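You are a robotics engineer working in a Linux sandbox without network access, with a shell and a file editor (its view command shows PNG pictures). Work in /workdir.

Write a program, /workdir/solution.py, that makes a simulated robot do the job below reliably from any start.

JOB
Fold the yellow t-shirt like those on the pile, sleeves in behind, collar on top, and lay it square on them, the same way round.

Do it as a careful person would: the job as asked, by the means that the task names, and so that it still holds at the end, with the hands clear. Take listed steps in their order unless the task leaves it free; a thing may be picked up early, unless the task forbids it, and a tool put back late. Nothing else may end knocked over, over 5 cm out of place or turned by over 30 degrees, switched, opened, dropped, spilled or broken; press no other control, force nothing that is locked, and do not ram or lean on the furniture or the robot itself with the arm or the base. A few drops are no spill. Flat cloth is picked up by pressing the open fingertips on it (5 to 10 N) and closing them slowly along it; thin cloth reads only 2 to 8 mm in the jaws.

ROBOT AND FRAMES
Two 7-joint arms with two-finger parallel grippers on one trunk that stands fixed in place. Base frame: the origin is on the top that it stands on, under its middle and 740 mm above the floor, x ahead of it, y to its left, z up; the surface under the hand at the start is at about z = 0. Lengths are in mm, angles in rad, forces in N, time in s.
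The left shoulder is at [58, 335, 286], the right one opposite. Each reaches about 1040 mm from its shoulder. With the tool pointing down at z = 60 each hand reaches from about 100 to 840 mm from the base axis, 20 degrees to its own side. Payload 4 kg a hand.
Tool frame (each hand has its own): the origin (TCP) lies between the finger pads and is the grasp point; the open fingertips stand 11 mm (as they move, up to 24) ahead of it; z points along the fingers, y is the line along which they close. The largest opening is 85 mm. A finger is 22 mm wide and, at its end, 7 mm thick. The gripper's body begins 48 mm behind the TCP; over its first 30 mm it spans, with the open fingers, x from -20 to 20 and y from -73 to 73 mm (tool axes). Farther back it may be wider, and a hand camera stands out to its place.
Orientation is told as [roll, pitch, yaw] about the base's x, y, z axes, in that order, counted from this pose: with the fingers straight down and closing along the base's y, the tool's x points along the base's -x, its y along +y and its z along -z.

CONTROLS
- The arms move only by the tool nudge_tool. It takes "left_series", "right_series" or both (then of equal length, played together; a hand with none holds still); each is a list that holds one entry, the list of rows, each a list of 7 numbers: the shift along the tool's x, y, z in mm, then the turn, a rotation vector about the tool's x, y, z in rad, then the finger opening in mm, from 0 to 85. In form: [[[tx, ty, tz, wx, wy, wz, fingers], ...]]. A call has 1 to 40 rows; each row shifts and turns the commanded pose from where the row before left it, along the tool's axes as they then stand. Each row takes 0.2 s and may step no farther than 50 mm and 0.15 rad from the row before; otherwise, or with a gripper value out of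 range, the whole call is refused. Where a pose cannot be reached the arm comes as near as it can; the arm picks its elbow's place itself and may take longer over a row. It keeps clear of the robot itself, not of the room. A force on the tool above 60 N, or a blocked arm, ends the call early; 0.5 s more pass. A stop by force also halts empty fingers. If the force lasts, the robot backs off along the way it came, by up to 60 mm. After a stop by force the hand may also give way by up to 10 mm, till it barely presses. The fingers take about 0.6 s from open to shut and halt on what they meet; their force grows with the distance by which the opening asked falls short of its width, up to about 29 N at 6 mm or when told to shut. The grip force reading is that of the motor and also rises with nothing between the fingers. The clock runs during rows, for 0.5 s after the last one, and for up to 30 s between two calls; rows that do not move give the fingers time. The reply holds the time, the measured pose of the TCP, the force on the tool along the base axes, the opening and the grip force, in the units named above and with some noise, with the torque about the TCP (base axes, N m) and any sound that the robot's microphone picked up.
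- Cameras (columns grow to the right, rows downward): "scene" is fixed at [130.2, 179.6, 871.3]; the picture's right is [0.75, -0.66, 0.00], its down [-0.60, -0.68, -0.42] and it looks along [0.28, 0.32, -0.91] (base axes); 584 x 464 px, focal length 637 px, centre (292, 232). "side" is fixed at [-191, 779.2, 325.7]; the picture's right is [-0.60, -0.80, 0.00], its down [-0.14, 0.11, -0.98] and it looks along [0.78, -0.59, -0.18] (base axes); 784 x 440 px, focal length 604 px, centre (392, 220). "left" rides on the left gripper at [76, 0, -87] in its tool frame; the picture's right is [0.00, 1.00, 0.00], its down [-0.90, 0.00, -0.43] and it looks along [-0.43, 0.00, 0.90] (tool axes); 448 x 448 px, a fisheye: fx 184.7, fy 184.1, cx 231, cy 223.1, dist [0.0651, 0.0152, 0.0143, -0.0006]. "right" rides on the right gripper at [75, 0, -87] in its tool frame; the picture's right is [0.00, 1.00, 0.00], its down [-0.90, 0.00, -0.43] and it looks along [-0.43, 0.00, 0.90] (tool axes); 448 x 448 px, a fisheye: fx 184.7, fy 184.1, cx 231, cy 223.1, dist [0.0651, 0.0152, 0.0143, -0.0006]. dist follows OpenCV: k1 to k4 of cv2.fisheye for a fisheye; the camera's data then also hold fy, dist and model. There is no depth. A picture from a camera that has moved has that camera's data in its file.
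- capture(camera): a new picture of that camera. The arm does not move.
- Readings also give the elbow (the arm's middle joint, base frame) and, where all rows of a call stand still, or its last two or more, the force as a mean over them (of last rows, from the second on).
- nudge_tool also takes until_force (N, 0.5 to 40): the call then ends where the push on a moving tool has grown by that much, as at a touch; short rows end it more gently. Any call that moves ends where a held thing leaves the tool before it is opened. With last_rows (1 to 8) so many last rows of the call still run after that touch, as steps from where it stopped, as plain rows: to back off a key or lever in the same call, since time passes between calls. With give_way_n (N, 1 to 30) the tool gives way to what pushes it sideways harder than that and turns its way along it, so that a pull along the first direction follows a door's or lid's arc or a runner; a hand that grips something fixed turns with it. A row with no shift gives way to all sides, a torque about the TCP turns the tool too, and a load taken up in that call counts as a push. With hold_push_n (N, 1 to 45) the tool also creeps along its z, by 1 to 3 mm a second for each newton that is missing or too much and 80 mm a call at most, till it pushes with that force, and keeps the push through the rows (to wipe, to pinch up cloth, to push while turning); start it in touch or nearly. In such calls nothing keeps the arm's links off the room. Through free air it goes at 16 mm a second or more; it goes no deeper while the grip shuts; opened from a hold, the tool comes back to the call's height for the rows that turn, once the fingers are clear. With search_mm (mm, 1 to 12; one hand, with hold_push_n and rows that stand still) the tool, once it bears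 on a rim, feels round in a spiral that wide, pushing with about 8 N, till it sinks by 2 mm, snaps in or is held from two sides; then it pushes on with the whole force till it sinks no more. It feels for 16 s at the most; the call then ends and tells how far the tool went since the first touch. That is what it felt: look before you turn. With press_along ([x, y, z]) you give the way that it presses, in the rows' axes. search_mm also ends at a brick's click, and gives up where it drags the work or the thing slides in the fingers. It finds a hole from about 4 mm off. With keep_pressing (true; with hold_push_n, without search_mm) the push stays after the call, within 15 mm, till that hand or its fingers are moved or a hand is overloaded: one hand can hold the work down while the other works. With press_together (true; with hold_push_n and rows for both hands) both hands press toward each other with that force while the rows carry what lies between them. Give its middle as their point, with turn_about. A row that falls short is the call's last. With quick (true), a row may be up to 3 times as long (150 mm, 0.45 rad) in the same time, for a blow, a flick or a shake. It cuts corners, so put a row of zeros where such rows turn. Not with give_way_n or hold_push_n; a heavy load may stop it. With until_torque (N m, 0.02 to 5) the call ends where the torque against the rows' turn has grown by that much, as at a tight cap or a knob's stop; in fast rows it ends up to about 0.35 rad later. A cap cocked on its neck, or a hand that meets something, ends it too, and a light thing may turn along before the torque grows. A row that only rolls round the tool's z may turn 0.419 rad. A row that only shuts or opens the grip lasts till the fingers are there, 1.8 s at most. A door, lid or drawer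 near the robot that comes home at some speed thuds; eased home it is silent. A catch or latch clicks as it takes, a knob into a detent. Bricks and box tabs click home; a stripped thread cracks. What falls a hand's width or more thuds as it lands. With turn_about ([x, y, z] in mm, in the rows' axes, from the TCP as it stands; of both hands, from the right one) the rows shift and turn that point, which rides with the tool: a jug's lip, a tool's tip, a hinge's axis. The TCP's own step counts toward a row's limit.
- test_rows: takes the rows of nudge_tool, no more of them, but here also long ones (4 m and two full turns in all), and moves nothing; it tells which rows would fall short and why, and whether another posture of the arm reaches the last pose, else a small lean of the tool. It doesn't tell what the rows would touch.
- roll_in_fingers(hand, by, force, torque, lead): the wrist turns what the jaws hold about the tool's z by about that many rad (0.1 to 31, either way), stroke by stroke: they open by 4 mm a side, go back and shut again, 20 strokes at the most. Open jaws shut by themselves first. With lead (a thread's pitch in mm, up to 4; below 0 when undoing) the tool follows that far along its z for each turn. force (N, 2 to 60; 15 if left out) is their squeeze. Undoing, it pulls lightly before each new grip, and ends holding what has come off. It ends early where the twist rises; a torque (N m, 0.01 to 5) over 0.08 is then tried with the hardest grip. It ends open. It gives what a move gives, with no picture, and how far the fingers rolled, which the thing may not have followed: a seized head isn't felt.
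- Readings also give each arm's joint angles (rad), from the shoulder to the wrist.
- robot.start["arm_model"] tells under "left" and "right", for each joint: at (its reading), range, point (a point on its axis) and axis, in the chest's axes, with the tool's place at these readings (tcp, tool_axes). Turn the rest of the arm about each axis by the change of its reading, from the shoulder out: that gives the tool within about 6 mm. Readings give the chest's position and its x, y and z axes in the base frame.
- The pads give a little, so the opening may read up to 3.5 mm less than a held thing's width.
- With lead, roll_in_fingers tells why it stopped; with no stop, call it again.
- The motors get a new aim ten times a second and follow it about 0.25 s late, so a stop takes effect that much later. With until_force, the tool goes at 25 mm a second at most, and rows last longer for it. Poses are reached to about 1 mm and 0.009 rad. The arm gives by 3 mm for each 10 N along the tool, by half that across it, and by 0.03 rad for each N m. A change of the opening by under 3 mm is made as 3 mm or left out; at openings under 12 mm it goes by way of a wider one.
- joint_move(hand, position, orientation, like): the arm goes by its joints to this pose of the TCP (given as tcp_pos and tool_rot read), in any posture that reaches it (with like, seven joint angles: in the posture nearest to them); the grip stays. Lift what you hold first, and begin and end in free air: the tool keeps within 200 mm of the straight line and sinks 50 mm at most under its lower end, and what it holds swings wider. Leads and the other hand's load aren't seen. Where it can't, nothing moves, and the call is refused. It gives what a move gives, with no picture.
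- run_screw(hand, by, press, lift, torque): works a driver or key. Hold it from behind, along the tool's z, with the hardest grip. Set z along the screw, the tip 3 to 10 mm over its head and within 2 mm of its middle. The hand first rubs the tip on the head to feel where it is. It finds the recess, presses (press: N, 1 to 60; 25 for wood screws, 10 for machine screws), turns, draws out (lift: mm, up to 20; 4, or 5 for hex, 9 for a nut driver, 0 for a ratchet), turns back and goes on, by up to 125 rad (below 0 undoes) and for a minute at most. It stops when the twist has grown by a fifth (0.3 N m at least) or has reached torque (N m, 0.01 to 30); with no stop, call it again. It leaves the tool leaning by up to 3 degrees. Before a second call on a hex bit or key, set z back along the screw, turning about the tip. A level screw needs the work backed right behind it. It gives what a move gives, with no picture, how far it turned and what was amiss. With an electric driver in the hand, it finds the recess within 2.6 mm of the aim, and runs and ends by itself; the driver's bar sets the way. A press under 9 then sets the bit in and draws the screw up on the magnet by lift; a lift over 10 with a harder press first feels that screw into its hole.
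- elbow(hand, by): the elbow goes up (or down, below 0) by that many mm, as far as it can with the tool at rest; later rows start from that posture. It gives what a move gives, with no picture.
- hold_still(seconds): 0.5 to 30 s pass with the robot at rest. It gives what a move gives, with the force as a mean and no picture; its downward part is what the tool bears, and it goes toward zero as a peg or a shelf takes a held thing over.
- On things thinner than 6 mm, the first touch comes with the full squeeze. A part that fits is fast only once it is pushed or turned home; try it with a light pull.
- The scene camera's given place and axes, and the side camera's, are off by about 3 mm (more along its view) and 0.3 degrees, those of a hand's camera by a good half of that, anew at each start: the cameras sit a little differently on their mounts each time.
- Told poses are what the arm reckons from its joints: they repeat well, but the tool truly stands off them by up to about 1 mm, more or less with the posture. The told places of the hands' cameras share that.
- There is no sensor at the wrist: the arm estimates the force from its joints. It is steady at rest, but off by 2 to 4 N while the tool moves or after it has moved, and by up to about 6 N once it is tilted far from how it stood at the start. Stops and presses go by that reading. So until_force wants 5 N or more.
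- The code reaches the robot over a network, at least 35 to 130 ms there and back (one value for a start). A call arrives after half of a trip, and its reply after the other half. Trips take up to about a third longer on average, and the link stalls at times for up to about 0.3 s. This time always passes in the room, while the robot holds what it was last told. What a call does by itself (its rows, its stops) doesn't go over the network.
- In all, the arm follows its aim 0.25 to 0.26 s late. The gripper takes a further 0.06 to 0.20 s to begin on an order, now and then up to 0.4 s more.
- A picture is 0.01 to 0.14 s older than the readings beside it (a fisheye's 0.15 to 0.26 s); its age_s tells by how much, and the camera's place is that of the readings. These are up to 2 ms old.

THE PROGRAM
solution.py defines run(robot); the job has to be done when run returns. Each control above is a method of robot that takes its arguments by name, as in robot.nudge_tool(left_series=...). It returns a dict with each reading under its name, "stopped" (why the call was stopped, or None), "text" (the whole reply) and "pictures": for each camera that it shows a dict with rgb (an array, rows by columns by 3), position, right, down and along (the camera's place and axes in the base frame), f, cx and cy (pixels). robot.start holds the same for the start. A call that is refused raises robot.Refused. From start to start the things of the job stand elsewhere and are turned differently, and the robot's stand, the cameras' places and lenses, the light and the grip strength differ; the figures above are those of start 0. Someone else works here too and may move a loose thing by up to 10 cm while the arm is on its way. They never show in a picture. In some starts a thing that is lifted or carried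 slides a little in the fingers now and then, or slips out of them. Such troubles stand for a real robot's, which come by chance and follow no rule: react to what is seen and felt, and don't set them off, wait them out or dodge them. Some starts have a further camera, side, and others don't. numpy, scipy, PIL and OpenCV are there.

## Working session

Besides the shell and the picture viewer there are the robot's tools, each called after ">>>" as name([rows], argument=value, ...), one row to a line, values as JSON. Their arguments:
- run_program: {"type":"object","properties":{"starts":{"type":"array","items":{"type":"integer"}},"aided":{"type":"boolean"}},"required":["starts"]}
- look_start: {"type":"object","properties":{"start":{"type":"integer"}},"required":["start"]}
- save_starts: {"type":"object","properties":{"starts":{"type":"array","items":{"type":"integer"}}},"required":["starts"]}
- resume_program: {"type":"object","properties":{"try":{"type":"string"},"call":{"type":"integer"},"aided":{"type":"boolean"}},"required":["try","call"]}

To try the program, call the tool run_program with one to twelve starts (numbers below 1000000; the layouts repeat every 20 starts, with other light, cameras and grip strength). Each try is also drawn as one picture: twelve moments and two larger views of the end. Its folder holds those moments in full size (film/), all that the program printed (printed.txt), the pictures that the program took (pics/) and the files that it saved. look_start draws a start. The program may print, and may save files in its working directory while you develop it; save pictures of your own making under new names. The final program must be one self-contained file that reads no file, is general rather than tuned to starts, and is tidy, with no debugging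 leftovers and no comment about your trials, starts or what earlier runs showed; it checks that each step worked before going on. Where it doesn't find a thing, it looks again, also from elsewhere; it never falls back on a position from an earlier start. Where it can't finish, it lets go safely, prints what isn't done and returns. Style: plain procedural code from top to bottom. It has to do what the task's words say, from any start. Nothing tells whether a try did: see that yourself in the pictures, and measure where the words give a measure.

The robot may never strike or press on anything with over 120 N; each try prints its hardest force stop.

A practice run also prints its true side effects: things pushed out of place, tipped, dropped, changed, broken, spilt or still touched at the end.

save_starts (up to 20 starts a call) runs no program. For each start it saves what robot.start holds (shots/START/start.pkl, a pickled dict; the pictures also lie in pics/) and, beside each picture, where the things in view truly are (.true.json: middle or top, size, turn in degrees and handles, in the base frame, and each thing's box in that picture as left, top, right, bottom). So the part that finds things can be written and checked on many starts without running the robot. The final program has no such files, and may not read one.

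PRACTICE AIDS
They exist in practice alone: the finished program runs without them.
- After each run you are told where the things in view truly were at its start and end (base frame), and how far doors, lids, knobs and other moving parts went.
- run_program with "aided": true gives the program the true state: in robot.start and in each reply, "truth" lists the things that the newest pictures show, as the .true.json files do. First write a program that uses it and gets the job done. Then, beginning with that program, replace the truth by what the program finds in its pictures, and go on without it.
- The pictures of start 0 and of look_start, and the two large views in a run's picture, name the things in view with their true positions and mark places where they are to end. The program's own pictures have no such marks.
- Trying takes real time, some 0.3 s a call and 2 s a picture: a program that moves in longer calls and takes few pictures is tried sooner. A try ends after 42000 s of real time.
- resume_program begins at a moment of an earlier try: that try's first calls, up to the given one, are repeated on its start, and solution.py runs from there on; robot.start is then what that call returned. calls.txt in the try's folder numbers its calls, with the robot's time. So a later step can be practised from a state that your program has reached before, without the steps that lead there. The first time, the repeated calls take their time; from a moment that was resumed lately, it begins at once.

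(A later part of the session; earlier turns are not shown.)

View /workdir/runs/015_start148/film.png

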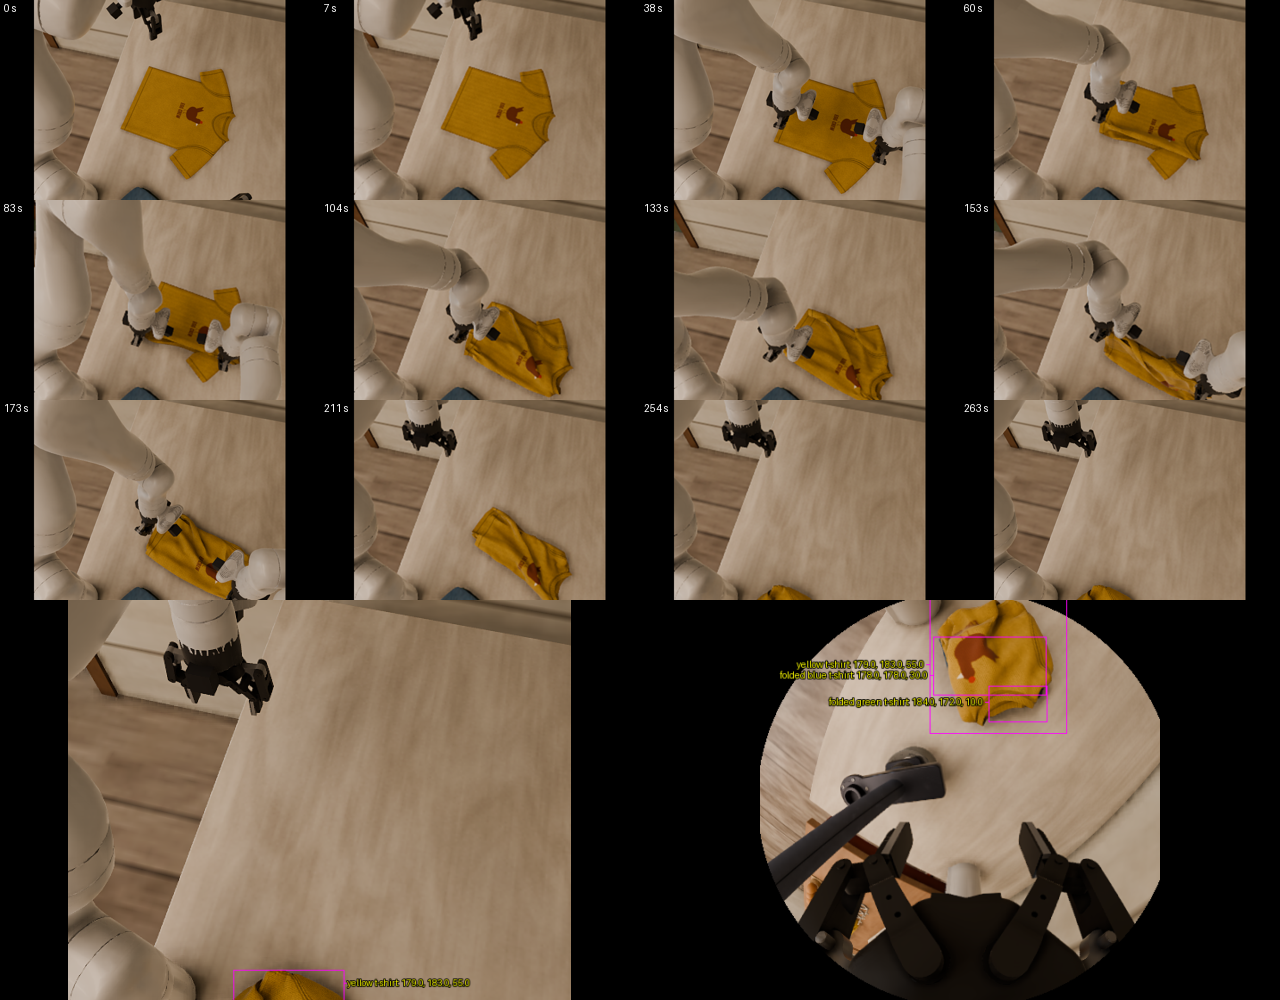

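>>> run_program(starts=[160,165,169,174,171,170,177,179,166,180,185,173], aided=true)

```text
start 160: the program ran to its end; ended at 176 s after 109 calls; force stops 0; side effects: none; picture: runs/020_start160/film.png
truly, at the start (base frame, mm): yellow t-shirt middle [484.0, 409.0, 2.0], its own corners (two of the hem, then the upper outer ends) [[426.0, 627.0, 2.0], [258.0, 417.0, 4.0], [422.0, 191.0, 3.0], [683.0, 517.0, 3.0]], the middle of its top edge [610.0, 308.0, 2.0], 100% lying open; folded blue t-shirt middle [147.0, 190.0, 30.0], turned -140.0 degrees; folded green t-shirt middle [152.0, 183.0, 10.0], turned -143.0 degrees
truly, at the end (base frame, mm): yellow t-shirt middle [141.0, 197.0, 52.0], its own corners (two of the hem, then the upper outer ends) [[236.0, 179.0, 47.0], [165.0, 127.0, 50.0], [187.0, 183.0, 45.0], [166.0, 143.0, 51.0]], the middle of its top edge [194.0, 125.0, 42.0], 29% lying open; folded blue t-shirt middle [147.0, 190.0, 30.0], turned -140.0 degrees; folded green t-shirt middle [152.0, 183.0, 10.0], turned -143.0 degrees
The t-shirt lies folded on the pile; its edges are within 10 mm of the pile's.

start 165: the program ran to its end; ended at 169 s after 111 calls; force stops 0; side effects: none; picture: runs/020_start165/film.png
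truly, at the start (base frame, mm): yellow t-shirt middle [468.0, 392.0, 2.0], its own corners (two of the hem, then the upper outer ends) [[424.0, 614.0, 2.0], [243.0, 415.0, 4.0], [392.0, 179.0, 3.0], [674.0, 488.0, 3.0]], the middle of its top edge [587.0, 284.0, 2.0], 100% lying open; folded blue t-shirt middle [211.0, 119.0, 30.0], turned -168.0 degrees; folded green t-shirt middle [217.0, 114.0, 10.0], turned -171.0 degrees
truly, at the end (base frame, mm): yellow t-shirt middle [210.0, 122.0, 53.0], its own corners (two of the hem, then the upper outer ends) [[276.0, 53.0, 49.0], [199.0, 36.0, 51.0], [263.0, 101.0, 50.0], [180.0, 94.0, 55.0]], the middle of its top edge [225.0, 35.0, 47.0], 28% lying open; folded blue t-shirt middle [211.0, 119.0, 30.0], turned -168.0 degrees; folded green t-shirt middle [217.0, 114.0, 10.0], turned -171.0 degrees
The t-shirt lies folded on the pile; its edges are within 10 mm of the pile's.

start 169: the program ran to its end; ended at 189 s after 117 calls; force stops 0; side effects: none; picture: runs/020_start169/film.png
truly, at the start (base frame, mm): yellow t-shirt middle [396.0, 449.0, 2.0], its own corners (two of the hem, then the upper outer ends) [[309.0, 658.0, 2.0], [170.0, 427.0, 4.0], [363.0, 224.0, 3.0], [578.0, 583.0, 3.0]], the middle of its top edge [534.0, 366.0, 2.0], 100% lying open; folded blue t-shirt middle [141.0, 140.0, 30.0], turned -130.0 degrees; folded green t-shirt middle [152.0, 138.0, 10.0], turned -133.0 degrees
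truly, at the end (base frame, mm): yellow t-shirt middle [133.0, 146.0, 51.0], its own corners (two of the hem, then the upper outer ends) [[239.0, 192.0, 39.0], [181.0, 97.0, 49.0], [192.0, 145.0, 47.0], [157.0, 103.0, 55.0]], the middle of its top edge [201.0, 81.0, 42.0], 31% lying open; folded blue t-shirt middle [141.0, 140.0, 30.0], turned -130.0 degrees; folded green t-shirt middle [152.0, 138.0, 10.0], turned -133.0 degrees
The t-shirt lies folded on the pile; its edges are within 13 mm of the pile's.

start 174: the program ran to its end; ended at 185 s after 109 calls; force stops 0; side effects: none; picture: runs/020_start174/film.png
truly, at the start (base frame, mm): yellow t-shirt middle [303.0, -176.0, 2.0], its own corners (two of the hem, then the upper outer ends) [[529.0, -178.0, 2.0], [371.0, 40.0, 4.0], [109.0, -58.0, 3.0], [354.0, -397.0, 3.0]], the middle of its top edge [172.0, -270.0, 2.0], 100% lying open
truly, at the end (base frame, mm): yellow t-shirt middle [119.0, 151.0, 51.0], its own corners (two of the hem, then the upper outer ends) [[104.0, 76.0, 53.0], [57.0, 116.0, 50.0], [101.0, 101.0, 47.0], [77.0, 94.0, 49.0]], the middle of its top edge [64.0, 80.0, 42.0], 31% lying open; folded blue t-shirt middle [111.0, 145.0, 30.0], turned 143.0 degrees; folded green t-shirt middle [111.0, 132.0, 10.0], turned 140.0 degrees
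The t-shirt lies folded on the pile; its edges are within 17 mm of the pile's.

start 171: the program ran to its end; ended at 255 s after 152 calls; force stops 7, the hardest at 76 N; side effects: none; picture: runs/020_start171/film.png
truly, at the start (base frame, mm): yellow t-shirt middle [372.0, -219.0, 2.0], its own corners (two of the hem, then the upper outer ends) [[588.0, -150.0, 2.0], [369.0, 8.0, 4.0], [151.0, -167.0, 3.0], [490.0, -412.0, 3.0]], the middle of its top edge [278.0, -349.0, 2.0], 100% lying open; folded blue t-shirt middle [199.0, 93.0, 30.0], turned 129.0 degrees; folded green t-shirt middle [191.0, 89.0, 10.0], turned 126.0 degrees
truly, at the end (base frame, mm): yellow t-shirt middle [244.0, 99.0, 42.0], its own corners (two of the hem, then the upper outer ends) [[258.0, 23.0, 20.0], [195.0, 44.0, 45.0], [249.0, 46.0, 43.0], [214.0, 65.0, 55.0]], the middle of its top edge [220.0, 16.0, 42.0], 26% lying open; folded blue t-shirt middle [168.0, 111.0, 30.0], turned 91.0 degrees; folded green t-shirt middle [173.0, 94.0, 10.0], turned 111.0 degrees
Not done: the pile has moved, and the t-shirt does not cover it

start 170: the program ran to its end; ended at 163 s after 108 calls; force stops 0; side effects: none; picture: runs/020_start170/film.png
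truly, at the start (base frame, mm): yellow t-shirt middle [398.0, 374.0, 2.0], its own corners (two of the hem, then the upper outer ends) [[434.0, 597.0, 2.0], [195.0, 473.0, 4.0], [253.0, 199.0, 3.0], [624.0, 392.0, 3.0]], the middle of its top edge [473.0, 231.0, 2.0], 100% lying open; folded blue t-shirt middle [108.0, 130.0, 30.0], turned -142.0 degrees; folded green t-shirt middle [112.0, 122.0, 10.0], turned -144.0 degrees
truly, at the end (base frame, mm): yellow t-shirt middle [101.0, 136.0, 52.0], its own corners (two of the hem, then the upper outer ends) [[170.0, 102.0, 49.0], [128.0, 69.0, 49.0], [155.0, 142.0, 50.0], [93.0, 81.0, 54.0]], the middle of its top edge [155.0, 62.0, 42.0], 28% lying open; folded blue t-shirt middle [108.0, 130.0, 30.0], turned -142.0 degrees; folded green t-shirt middle [112.0, 122.0, 10.0], turned -144.0 degrees
The t-shirt lies folded on the pile; its edges are within 6 mm of the pile's.

start 177: the program ran to its end; ended at 168 s after 111 calls; force stops 0; side effects: none; picture: runs/020_start177/film.png
truly, at the start (base frame, mm): yellow t-shirt middle [411.0, 402.0, 2.0], its own corners (two of the hem, then the upper outer ends) [[401.0, 628.0, 2.0], [192.0, 458.0, 4.0], [304.0, 202.0, 3.0], [629.0, 465.0, 3.0]], the middle of its top edge [512.0, 277.0, 2.0], 100% lying open; folded blue t-shirt middle [184.0, 82.0, 30.0], turned -99.0 degrees; folded green t-shirt middle [190.0, 85.0, 10.0], turned -102.0 degrees
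truly, at the end (base frame, mm): yellow t-shirt middle [177.0, 90.0, 54.0], its own corners (two of the hem, then the upper outer ends) [[249.0, 101.0, 54.0], [248.0, 49.0, 49.0], [221.0, 100.0, 56.0], [193.0, 54.0, 60.0]], the middle of its top edge [265.0, 82.0, 44.0], 27% lying open; folded blue t-shirt middle [183.0, 82.0, 30.0], turned -99.0 degrees; folded green t-shirt middle [190.0, 85.0, 10.0], turned -102.0 degrees
The t-shirt lies folded on the pile; its edges are within 10 mm of the pile's.

start 179: the program ran to its end; ended at 175 s after 111 calls; force stops 0; side effects: none; picture: runs/020_start179/film.png
truly, at the start (base frame, mm): yellow t-shirt middle [432.0, 446.0, 2.0], its own corners (two of the hem, then the upper outer ends) [[391.0, 669.0, 2.0], [207.0, 473.0, 4.0], [353.0, 234.0, 3.0], [639.0, 539.0, 3.0]], the middle of its top edge [549.0, 336.0, 2.0], 100% lying open; folded blue t-shirt middle [199.0, 165.0, 30.0], turned -119.0 degrees; folded green t-shirt middle [213.0, 168.0, 10.0], turned -122.0 degrees
truly, at the end (base frame, mm): yellow t-shirt middle [188.0, 168.0, 54.0], its own corners (two of the hem, then the upper outer ends) [[257.0, 160.0, 55.0], [236.0, 96.0, 46.0], [235.0, 154.0, 46.0], [195.0, 120.0, 54.0]], the middle of its top edge [270.0, 130.0, 42.0], 28% lying open; folded blue t-shirt middle [199.0, 165.0, 30.0], turned -119.0 degrees; folded green t-shirt middle [213.0, 168.0, 10.0], turned -122.0 degrees
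The t-shirt lies folded on the pile; its edges are within 4 mm of the pile's.

start 166: the program ran to its end; ended at 151 s after 101 calls; force stops 0; side effects: none; picture: runs/020_start166/film.png
truly, at the start (base frame, mm): yellow t-shirt middle [471.0, -297.0, 2.0], its own corners (two of the hem, then the upper outer ends) [[693.0, -252.0, 2.0], [493.0, -72.0, 4.0], [257.0, -222.0, 3.0], [567.0, -502.0, 3.0]], the middle of its top edge [363.0, -417.0, 2.0], 100% lying open; folded blue t-shirt middle [242.0, -6.0, 30.0], turned 112.0 degrees; folded green t-shirt middle [233.0, -9.0, 10.0], turned 110.0 degrees
truly, at the end (base frame, mm): yellow t-shirt middle [248.0, -8.0, 53.0], its own corners (two of the hem, then the upper outer ends) [[189.0, -47.0, 54.0], [166.0, -15.0, 53.0], [240.0, -70.0, 53.0], [206.0, 17.0, 54.0]], the middle of its top edge [167.0, -45.0, 44.0], 27% lying open; folded blue t-shirt middle [242.0, -6.0, 30.0], turned 112.0 degrees; folded green t-shirt middle [233.0, -9.0, 10.0], turned 110.0 degrees
The t-shirt lies folded on the pile; its edges are within 11 mm of the pile's.

start 180: the program ran to its end; ended at 166 s after 109 calls; force stops 0; side effects: none; picture: runs/020_start180/film.png
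truly, at the start (base frame, mm): yellow t-shirt middle [484.0, 409.0, 2.0], its own corners (two of the hem, then the upper outer ends) [[426.0, 627.0, 2.0], [258.0, 417.0, 4.0], [422.0, 191.0, 3.0], [683.0, 517.0, 3.0]], the middle of its top edge [610.0, 308.0, 2.0], 100% lying open; folded blue t-shirt middle [147.0, 190.0, 30.0], turned -140.0 degrees; folded green t-shirt middle [152.0, 183.0, 10.0], turned -143.0 degrees
truly, at the end (base frame, mm): yellow t-shirt middle [136.0, 197.0, 53.0], its own corners (two of the hem, then the upper outer ends) [[223.0, 172.0, 47.0], [165.0, 130.0, 50.0], [173.0, 170.0, 46.0], [115.0, 149.0, 57.0]], the middle of its top edge [192.0, 123.0, 42.0], 28% lying open; folded blue t-shirt middle [147.0, 190.0, 30.0], turned -140.0 degrees; folded green t-shirt middle [152.0, 183.0, 10.0], turned -143.0 degrees
The t-shirt lies folded on the pile; its edges are within 8 mm of the pile's.

start 185: the program ran to its end; ended at 166 s after 111 calls; force stops 0; side effects: none; picture: runs/020_start185/film.png
truly, at the start (base frame, mm): yellow t-shirt middle [468.0, 392.0, 2.0], its own corners (two of the hem, then the upper outer ends) [[424.0, 614.0, 2.0], [243.0, 415.0, 4.0], [392.0, 179.0, 3.0], [674.0, 488.0, 3.0]], the middle of its top edge [587.0, 284.0, 2.0], 100% lying open; folded blue t-shirt middle [211.0, 119.0, 30.0], turned -168.0 degrees; folded green t-shirt middle [217.0, 114.0, 10.0], turned -171.0 degrees
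truly, at the end (base frame, mm): yellow t-shirt middle [203.0, 119.0, 52.0], its own corners (two of the hem, then the upper outer ends) [[263.0, 64.0, 53.0], [182.0, 42.0, 53.0], [242.0, 79.0, 45.0], [203.0, 67.0, 53.0]], the middle of its top edge [214.0, 32.0, 42.0], 30% lying open; folded blue t-shirt middle [211.0, 119.0, 30.0], turned -168.0 degrees; folded green t-shirt middle [217.0, 114.0, 10.0], turned -171.0 degrees
The t-shirt lies folded on the pile; its edges are within 13 mm of the pile's.

start 173: the program ran to its end; ended at 170 s after 108 calls; force stops 0; side effects: none; picture: runs/020_start173/film.png
truly, at the start (base frame, mm): yellow t-shirt middle [457.0, -274.0, 2.0], its own corners (two of the hem, then the upper outer ends) [[682.0, -251.0, 2.0], [501.0, -52.0, 4.0], [252.0, -178.0, 3.0], [533.0, -487.0, 3.0]], the middle of its top edge [338.0, -382.0, 2.0], 100% lying open; folded blue t-shirt middle [250.0, 57.0, 30.0], turned 132.0 degrees; folded green t-shirt middle [244.0, 51.0, 10.0], turned 130.0 degrees
truly, at the end (base frame, mm): yellow t-shirt middle [251.0, 63.0, 53.0], its own corners (two of the hem, then the upper outer ends) [[220.0, -14.0, 55.0], [185.0, 28.0, 49.0], [238.0, -2.0, 56.0], [200.0, 68.0, 57.0]], the middle of its top edge [183.0, 7.0, 44.0], 28% lying open; folded blue t-shirt middle [250.0, 57.0, 30.0], turned 132.0 degrees; folded green t-shirt middle [244.0, 51.0, 10.0], turned 130.0 degrees
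The t-shirt lies folded on the pile; its edges are within 5 mm of the pile's.
```

```bash
cd /workdir; grep -c '!!' runs/020_*/log.txt; grep -v '^T' runs/020_start171/log.txt | cut -c1-215 | awk '/# look_at_pile/{c++} c>=2' | head -90
```

```text
runs/020_start160/log.txt:0
runs/020_start165/log.txt:0
runs/020_start166/log.txt:0
runs/020_start169/log.txt:0
runs/020_start170/log.txt:1
runs/020_start171/log.txt:7
runs/020_start173/log.txt:0
runs/020_start174/log.txt:1
runs/020_start177/log.txt:0
runs/020_start179/log.txt:0
runs/020_start180/log.txt:0
runs/020_start185/log.txt:0
# look_at_pile middle [202.  94.] dir -230.7 size 166 178 top 37
[113.1] move<park<take_hold real 654 | l [341, 46, 201] y-0.79 l0.01 Fz-1.7 w85.2 q137=0.8,-0.0,0.0 | r [342, -614, 203] y-0.79 l0.01 Fz3.1 w85.2 q137=-0.3,0.6,0.2
[116.4] move<take_hold<lay_on_pile real 657 | l [341, 46, 201] y-0.80 l0.00 Fz-2.0 w85.2 q137=0.8,-0.0,0.0 | r [465, -280, 100] y-0.52 l0.34 Fz2.8 w64.3 q137=0.2,0.3,-0.3
[118.7] move<take_hold<lay_on_pile real 658 | l [397, -239, 100] y-0.52 l0.30 Fz-1.1 w64.0 q137=1.2,0.1,-0.7 | r [465, -280, 100] y-0.52 l0.34 Fz2.7 w64.3 q137=0.2,0.3,-0.3
[120.3] move<take_hold<lay_on_pile real 659 | l [397, -239, 50] y-0.52 l0.30 Fz0.0 w64.0 q137=1.2,0.1,-0.7 | r [468, -279, 50] y-0.52 l0.35 Fz2.3 w64.3 q137=0.2,0.3,-0.2
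# has_moved False
[121.5] move<take_hold<lay_on_pile real 666 | l [396, -241, 8] y-0.52 l0.29 Fz0.2 w64.0 q137=1.2,0.1,-0.7 | r [467, -280, 8] y-0.52 l0.36 Fz3.3 w64.3 q137=0.1,0.3,-0.2
[132.0] take_hold<lay_on_pile<do_job real 864 | l [401, -243, 6] y-0.51 l0.29 Fz9.6 w7.6 q137=1.2,0.1,-0.7 | r [466, -279, 8] y-0.52 l0.35 Fz9.0 w8.8 q137=0.2,0.3,-0.2
[133.1] move<follow<take_hold real 886 | l [395, -237, 32] y-0.52 l0.29 Fz-1.0 w7.2 q137=1.2,0.1,-0.7 | r [467, -279, 37] y-0.51 l0.35 Fz1.7 w8.4 q137=0.2,0.3,-0.2
[133.9] move<follow<take_hold real 899 | l [396, -239, 40] y-0.51 l0.30 Fz-1.1 w7.2 q137=1.2,0.1,-0.7 | r [468, -280, 40] y-0.52 l0.34 Fz2.0 w8.4 q137=0.2,0.3,-0.2
# follow (True, 2, [7.2, 8.4])
# take_hold (True, [7.2, 8.4])
[141.2] move<follow<lay_on_pile real 1034 | l [84, 51, 207] y-0.89 l0.30 Fz-1.3 w7.2 q137=1.4,-0.3,-1.0 | r [135, -12, 207] y-0.88 l0.33 Fz2.3 w8.4 q137=1.0,0.0,-1.6
# follow (True, 10, [7.2, 8.4])
[146.6] move<follow<lay_on_pile real 1152 | l [213, 155, 58] y-1.01 l0.50 Fz10.3 w7.2 q137=-0.2,-0.4,1.5 | r [283, 107, 50] y-0.93 l0.48 Fz-3.9 w8.8 q137=0.9,0.1,-1.5
[147.6] move<follow<lay_on_pile real 1176 | l [218, 153, 55] y-1.05 l0.45 Fz-1.8 w7.2 q137=-0.1,-0.4,1.4 | r [295, 114, 51] y-0.95 l0.43 Fz4.4 w6.8 q137=0.9,0.2,-1.6
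    !! [148] stopped in row 2 (left hand): the force on the tool passed its limit at 75 N (the readings are from after the stop) (hand on the other arm); the commanded pose is now the measured one
# follow (True, 17, [7.2, 6.8])
# has_moved True
[149.3] move<follow<lay_on_pile real 1203 | l [202, 144, 76] y-1.01 l0.40 Fz-1.9 w7.2 q137=0.1,-0.4,1.2 | r [279, 102, 61] y-0.98 l0.40 Fz0.9 w6.8 q137=1.0,0.1,-1.5
    !! [149] stopped in row 5 (left hand): the force on the tool passed its limit at 68 N (the readings are from after the stop) (hand on the other arm); the commanded pose is now the measured one
[150.7] move<follow<lay_on_pile real 1221 | l [205, 141, 85] y-1.00 l0.36 Fz-3.2 w7.2 q137=0.1,-0.3,1.1 | r [282, 99, 68] y-0.96 l0.35 Fz1.5 w6.8 q137=1.0,0.2,-1.5
    !! [151] stopped in row 2 (right hand): the force on the tool passed its limit at 66 N (the readings are from after the stop) (hand on the other arm); the commanded pose is now the measured one
[153.6] move<follow<lay_on_pile real 1259 | l [180, 133, 123] y-0.87 l0.12 Fz-0.2 w7.2 q137=0.7,-0.4,-0.3 | r [239, 69, 121] y-0.88 l0.38 Fz1.5 w6.5 q137=1.0,0.1,-1.4
[154.7] move<follow<lay_on_pile real 1274 | l [161, 114, 145] y-0.88 l0.26 Fz-0.9 w7.2 q137=0.9,-0.6,-0.8 | r [213, 49, 144] y-0.89 l0.34 Fz0.0 w6.5 q137=1.0,0.1,-1.5
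[155.8] move<follow<lay_on_pile real 1288 | l [137, 94, 210] y-0.89 l0.31 Fz-1.2 w7.2 q137=0.9,-0.4,-0.5 | r [190, 32, 210] y-0.88 l0.34 Fz1.9 w6.5 q137=1.0,0.1,-1.6
[157.9] move<follow<lay_on_pile real 1312 | l [190, 29, 209] y-0.82 l0.31 Fz-0.5 w7.2 q137=0.8,-0.4,-0.6 | r [246, -31, 209] y-0.81 l0.34 Fz1.7 w6.5 q137=0.8,0.2,-1.3
[159.4] move<follow<lay_on_pile real 1330 | l [241, -38, 208] y-0.74 l0.30 Fz-1.6 w7.2 q137=0.9,-0.4,-0.8 | r [301, -93, 209] y-0.74 l0.33 Fz0.9 w6.5 q137=0.7,0.2,-1.0
[160.7] move<follow<lay_on_pile real 1346 | l [292, -105, 209] y-0.66 l0.31 Fz-2.3 w7.2 q137=0.9,-0.4,-0.8 | r [358, -156, 209] y-0.66 l0.33 Fz2.7 w6.5 q137=0.5,0.3,-0.7
[162.8] move<follow<lay_on_pile real 1368 | l [346, -172, 210] y-0.59 l0.31 Fz-0.2 w7.2 q137=1.0,-0.3,-0.8 | r [412, -216, 209] y-0.59 l0.34 Fz2.9 w6.5 q137=0.4,0.3,-0.5
[164.4] move<follow<lay_on_pile real 1386 | l [395, -239, 209] y-0.52 l0.30 Fz-1.3 w7.2 q137=1.0,-0.3,-0.8 | r [468, -280, 210] y-0.51 l0.33 Fz0.9 w6.5 q137=0.2,0.4,-0.3
# follow (True, 4, [7.2, 6.5])
# glimpse_pile middle [202.  94.] dir -230.7 size 166 178 top 37
[178.5] move<follow<lay_on_pile real 1528 | l [82, 49, 209] y-0.88 l0.30 Fz-1.0 w7.2 q137=0.9,-0.8,-0.9 | r [134, -14, 210] y-0.88 l0.34 Fz-0.4 w6.5 q137=1.0,0.0,-1.6
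# follow (True, 10, [7.2, 6.5])
[183.4] move<follow<lay_on_pile real 1594 | l [212, 156, 56] y-1.02 l0.50 Fz8.3 w7.2 q137=-0.4,-0.8,0.9 | r [285, 107, 49] y-0.94 l0.47 Fz-7.1 w6.5 q137=0.9,0.1,-1.5
[184.4] move<follow<lay_on_pile real 1613 | l [222, 161, 53] y-0.99 l0.45 Fz-0.5 w7.2 q137=-0.4,-0.7,0.9 | r [305, 135, 50] y-0.97 l0.40 Fz10.0 w6.5 q137=0.9,0.2,-1.6
    !! [184] stopped in row 2 (left hand): the force on the tool passed its limit at 71 N (the readings are from after the stop) (hand on the other arm); the commanded pose is now the measured one
# follow (True, 17, [7.2, 6.5])
# has_moved True
[185.8] move<follow<lay_on_pile real 1638 | l [206, 150, 69] y-1.01 l0.42 Fz-0.5 w7.2 q137=-0.3,-0.8,0.8 | r [288, 117, 59] y-0.97 l0.39 Fz5.4 w6.5 q137=1.0,0.2,-1.6
    !! [186] stopped in row 4 (right hand): the force on the tool passed its limit at 70 N (the readings are from after the stop) (hand on the other arm); the commanded pose is now the measured one
[187.1] move<follow<lay_on_pile real 1657 | l [203, 144, 86] y-1.00 l0.34 Fz-0.5 w7.2 q137=-0.2,-0.8,0.6 | r [285, 108, 71] y-0.97 l0.33 Fz3.9 w6.5 q137=1.0,0.2,-1.6
    !! [187] stopped in row 2 (left hand): the force on the tool passed its limit at 76 N (the readings are from after the stop) (hand on the other arm); the commanded pose is now the measured one
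[188.7] move<follow<lay_on_pile real 1684 | l [181, 133, 122] y-0.86 l0.13 Fz-2.4 w6.8 q137=0.3,-0.8,-0.3 | r [239, 67, 115] y-0.88 l0.38 Fz1.6 w6.0 q137=0.9,0.1,-1.4
[189.8] move<follow<lay_on_pile real 1699 | l [162, 113, 144] y-0.88 l0.26 Fz-1.7 w6.8 q137=0.5,-0.9,-0.8 | r [213, 50, 145] y-0.88 l0.34 Fz2.5 w6.0 q137=1.0,0.1,-1.5
[191.1] move<follow<lay_on_pile real 1714 | l [137, 95, 209] y-0.89 l0.31 Fz-1.6 w6.8 q137=0.7,-0.6,-0.3 | r [189, 32, 210] y-0.88 l0.33 Fz0.6 w6.0 q137=1.0,0.1,-1.6
[192.6] move<follow<lay_on_pile real 1730 | l [190, 28, 209] y-0.81 l0.30 Fz-2.3 w6.8 q137=0.6,-0.7,-0.6 | r [246, -31, 208] y-0.82 l0.34 Fz1.5 w6.0 q137=0.8,0.2,-1.2
[194.5] move<follow<lay_on_pile real 1751 | l [240, -38, 209] y-0.74 l0.30 Fz-0.5 w6.8 q137=0.6,-0.7,-0.8 | r [302, -93, 210] y-0.74 l0.33 Fz2.2 w6.0 q137=0.7,0.2,-1.0
[196.0] move<follow<lay_on_pile real 1766 | l [292, -105, 209] y-0.66 l0.31 Fz-1.0 w6.8 q137=0.8,-0.6,-0.9 | r [357, -155, 209] y-0.66 l0.34 Fz-0.8 w6.0 q137=0.5,0.3,-0.7
[197.5] move<follow<lay_on_pile real 1778 | l [344, -172, 209] y-0.59 l0.30 Fz-1.9 w6.8 q137=0.8,-0.5,-0.9 | r [412, -218, 209] y-0.59 l0.34 Fz2.9 w6.0 q137=0.4,0.3,-0.5
[199.0] move<follow<lay_on_pile real 1794 | l [397, -239, 210] y-0.52 l0.31 Fz0.1 w6.8 q137=0.9,-0.5,-0.9 | r [467, -280, 209] y-0.52 l0.33 Fz1.0 w6.0 q137=0.2,0.4,-0.4
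# follow (True, 4, [6.8, 6.0])
# glimpse_pile middle [202.  94.] dir -230.7 size 166 178 top 37
[214.4] move<follow<lay_on_pile real 1952 | l [82, 49, 212] y-0.88 l0.30 Fz-3.1 w6.8 q137=0.5,-1.0,-0.6 | r [133, -14, 209] y-0.88 l0.34 Fz2.0 w6.0 q137=1.0,0.0,-1.6
# follow (True, 10, [6.8, 6.0])
[219.0] move<follow<lay_on_pile real 2011 | l [213, 156, 57] y-1.02 l0.50 Fz6.3 w7.2 q137=-0.6,-1.1,-0.0 | r [287, 108, 51] y-0.94 l0.47 Fz-4.8 w6.0 q137=0.9,0.1,-1.5
[220.1] move<follow<lay_on_pile real 2027 | l [219, 157, 53] y-0.99 l0.50 Fz-0.6 w7.2 q137=-0.6,-1.1,-0.0 | r [305, 134, 47] y-0.94 l0.38 Fz9.0 w6.0 q137=0.9,0.1,-1.5
    !! [220] stopped in row 2 (left hand): the force on the tool passed its limit at 71 N (the readings are from after the stop) (hand on the other arm); the commanded pose is now the measured one
# follow (True, 17, [7.2, 6.0])
[224.6] move<let_go<lay_on_pile real 2067 | l [227, 171, 135] y-0.85 l0.53 Fz-4.2 w28.1 q137=-1.0,-1.6,0.0 | r [283, 101, 129] y-0.89 l0.39 Fz1.5 w28.1 q137=0.9,0.1,-1.5
[226.1] move<let_go<lay_on_pile real 2068 | l [230, 171, 137] y-0.88 l0.48 Fz-3.1 w28.1 q137=-1.0,-1.6,0.0 | r [281, 106, 137] y-0.88 l0.41 Fz1.5 w28.1 q137=0.9,0.1,-1.5
[227.9] move<misfit<do_job real 2069 | l [230, 171, 137] y-0.88 l0.48 Fz-3.2 w28.1 q137=-1.0,-1.6,0.0 | r [351, 37, 196] y-0.88 l0.41 Fz0.7 w28.1 q137=0.8,0.2,-1.4
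[232.6] move<park<misfit real 2072 | l [230, 171, 137] y-0.88 l0.48 Fz-3.2 w28.1 q137=-1.0,-1.6,0.0 | r [342, -615, 205] y-0.79 l0.01 Fz3.7 w85.2 q137=-0.3,0.6,0.2
[235.7] settle<park<misfit real 2074 | l [230, 171, 137] y-0.88 l0.48 Fz-3.2 w28.1 q137=-1.0,-1.6,0.0 | r [342, -615, 205] y-0.79 l0.01 Fz1.6 w85.2 q137=-0.8,0.0,-0.0
[237.4] move<park<misfit real 2075 | l [341, 46, 199] y-0.79 l0.01 Fz-0.3 w85.2 q137=0.0,-1.1,-0.5 | r [342, -615, 204] y-0.79 l0.01 Fz1.8 w85.2 q137=-0.8,0.0,-0.0
[241.2] settle<park<misfit real 2077 | l [341, 46, 199] y-0.79 l0.01 Fz0.4 w85.2 q137=0.9,0.1,0.0 | r [342, -615, 204] y-0.79 l0.01 Fz1.8 w85.2 q137=-0.8,0.0,-0.0
[243.7] move<look_over<misfit real 2079 | l [163, 159, 227] y-1.03 l0.00 Fz-0.9 w85.2 q137=1.0,-0.1,0.0 | r [342, -615, 204] y-0.79 l0.01 Fz1.8 w85.2 q137=-0.8,0.0,-0.0
[244.8] look_over<misfit<do_job real 2080 | l [163, 159, 227] y-1.03 l0.00 Fz-1.0 w85.2 q137=1.0,-0.1,0.0 | r [342, -615, 204] y-0.79 l0.01 Fz1.8 w85.2 q137=-0.8,0.0,-0.0
# misfit [ 28. -14.  27. -18.]
[246.8] move<look_over<do_job real 2082 | l [160, 48, 219] y-1.23 l0.00 Fz-1.0 w85.2 q137=1.0,-0.2,-0.0 | r [342, -615, 204] y-0.79 l0.01 Fz1.7 w85.2 q137=-0.8,0.0,-0.0
[247.8] look_over<do_job<run real 2083 | l [160, 48, 219] y-1.23 l0.00 Fz-1.1 w85.2 q137=1.0,-0.2,-0.0 | r [342, -615, 204] y-0.79 l0.01 Fz1.6 w85.2 q137=-0.8,0.0,-0.0
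[250.4] move<look_over<do_job real 2085 | l [157, 258, 219] y-0.63 l0.01 Fz-0.8 w85.2 q137=0.8,0.1,-0.1 | r [342, -615, 204] y-0.79 l0.01 Fz1.8 w85.2 q137=-0.8,0.0,-0.0
[251.4] look_over<do_job<run real 2085 | l [157, 258, 219] y-0.63 l0.01 Fz-0.8 w85.2 q137=0.8,0.1,-0.1 | r [342, -615, 204] y-0.79 l0.01 Fz1.7 w85.2 q137=-0.8,0.0,-0.0
[253.4] move<look_over<do_job real 2087 | l [73, 177, 219] y-1.48 l0.00 Fz-1.7 w85.2 q137=1.2,-0.2,0.1 | r [342, -615, 204] y-0.79 l0.01 Fz1.8 w85.2 q137=-0.8,0.0,-0.0
[254.5] look_over<do_job<run real 2088 | l [73, 177, 219] y-1.48 l0.01 Fz-1.7 w85.2 q137=1.2,-0.2,0.2 | r [342, -615, 204] y-0.79 l0.01 Fz1.8 w85.2 q137=-0.8,0.0,-0.0
# has_moved True
```

View /workdir/runs/020_start171/film.png

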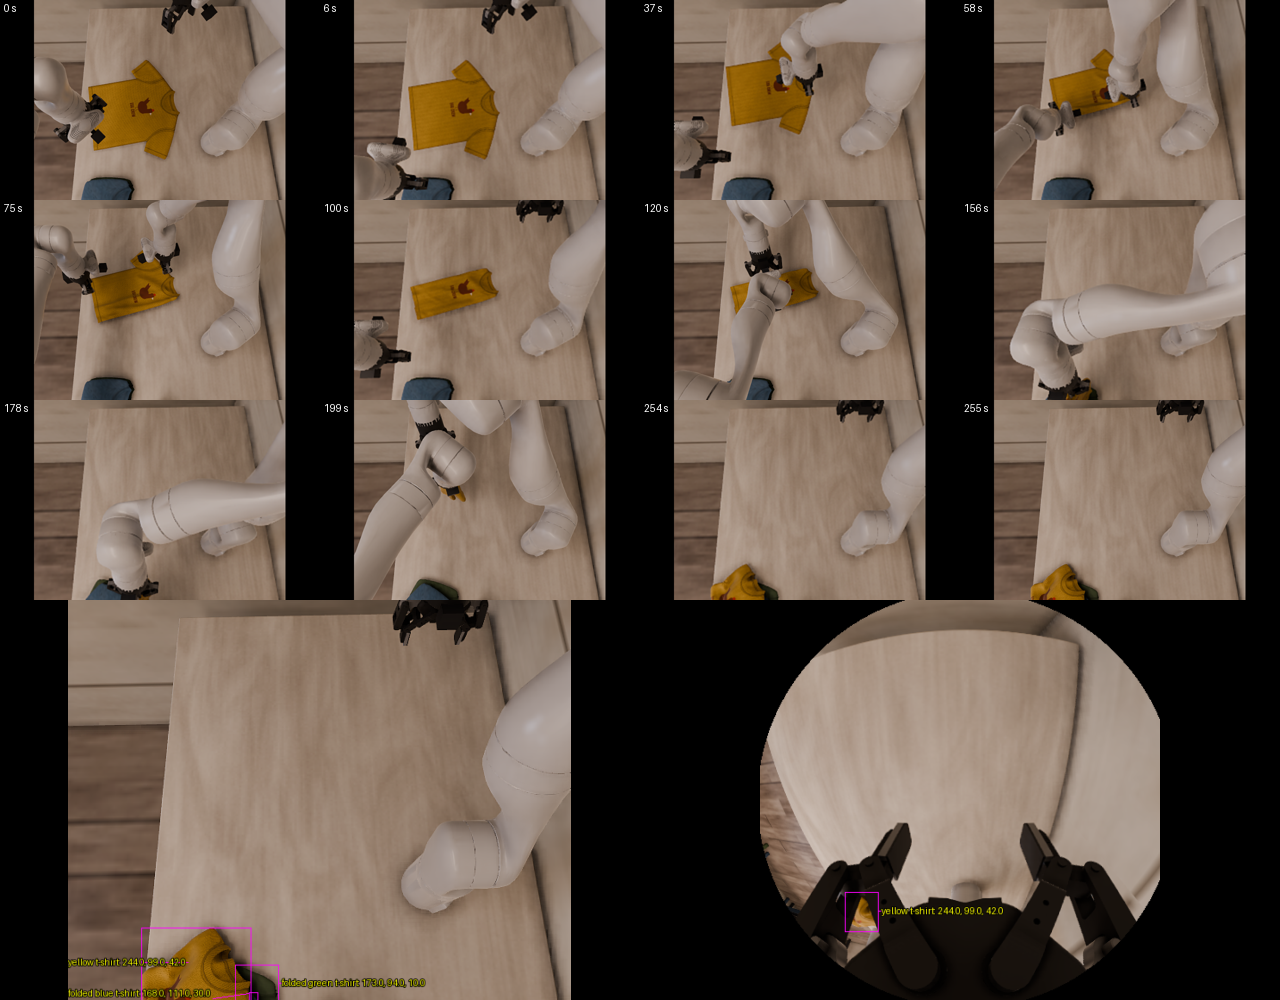

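```bash
cd /workdir; ls; ls dev; wc -l dev/main.py; ls runs | tail -30
```

```text
dev
pics
runs
shots
solution.py
start0
summ.py
base.py
col.py
e1.py
e2.py
e3.py
ends.py
exp.py
final.py
flap2.py
flaps.py
hang.py
k1.py
lib0.py
lib1.py
looks.py
main.py
maps.py
maps2.py
mkresume.py
mont.py
old
resume.py
resume_data.py
sides.py
slides.py
steps.py
steps_flip.py
t_blue.py
t_dir.py
t_gaps.py
t_moved.py
t_perc.py
t_pile.py
t_plan.py
t_plan2.py
t_plan3.py
t_plan4.py
t_plan5.py
t_replay.py
t_sph.py
true_outline.py
vis.py
wrap.py
wrap_resume.py
x1.py
zoom.py
787 dev/main.py
014_start136
014_start139
015_start140
015_start143
015_start145
015_start146
015_start148
015_start152
015_start154
015_start156
015_start157
015_start158
015_start159
015_start163
016_start140
017_start140
018_start140
019_start140
020_start160
020_start165
020_start166
020_start169
020_start170
020_start171
020_start173
020_start174
020_start177
020_start179
020_start180
020_start185
```

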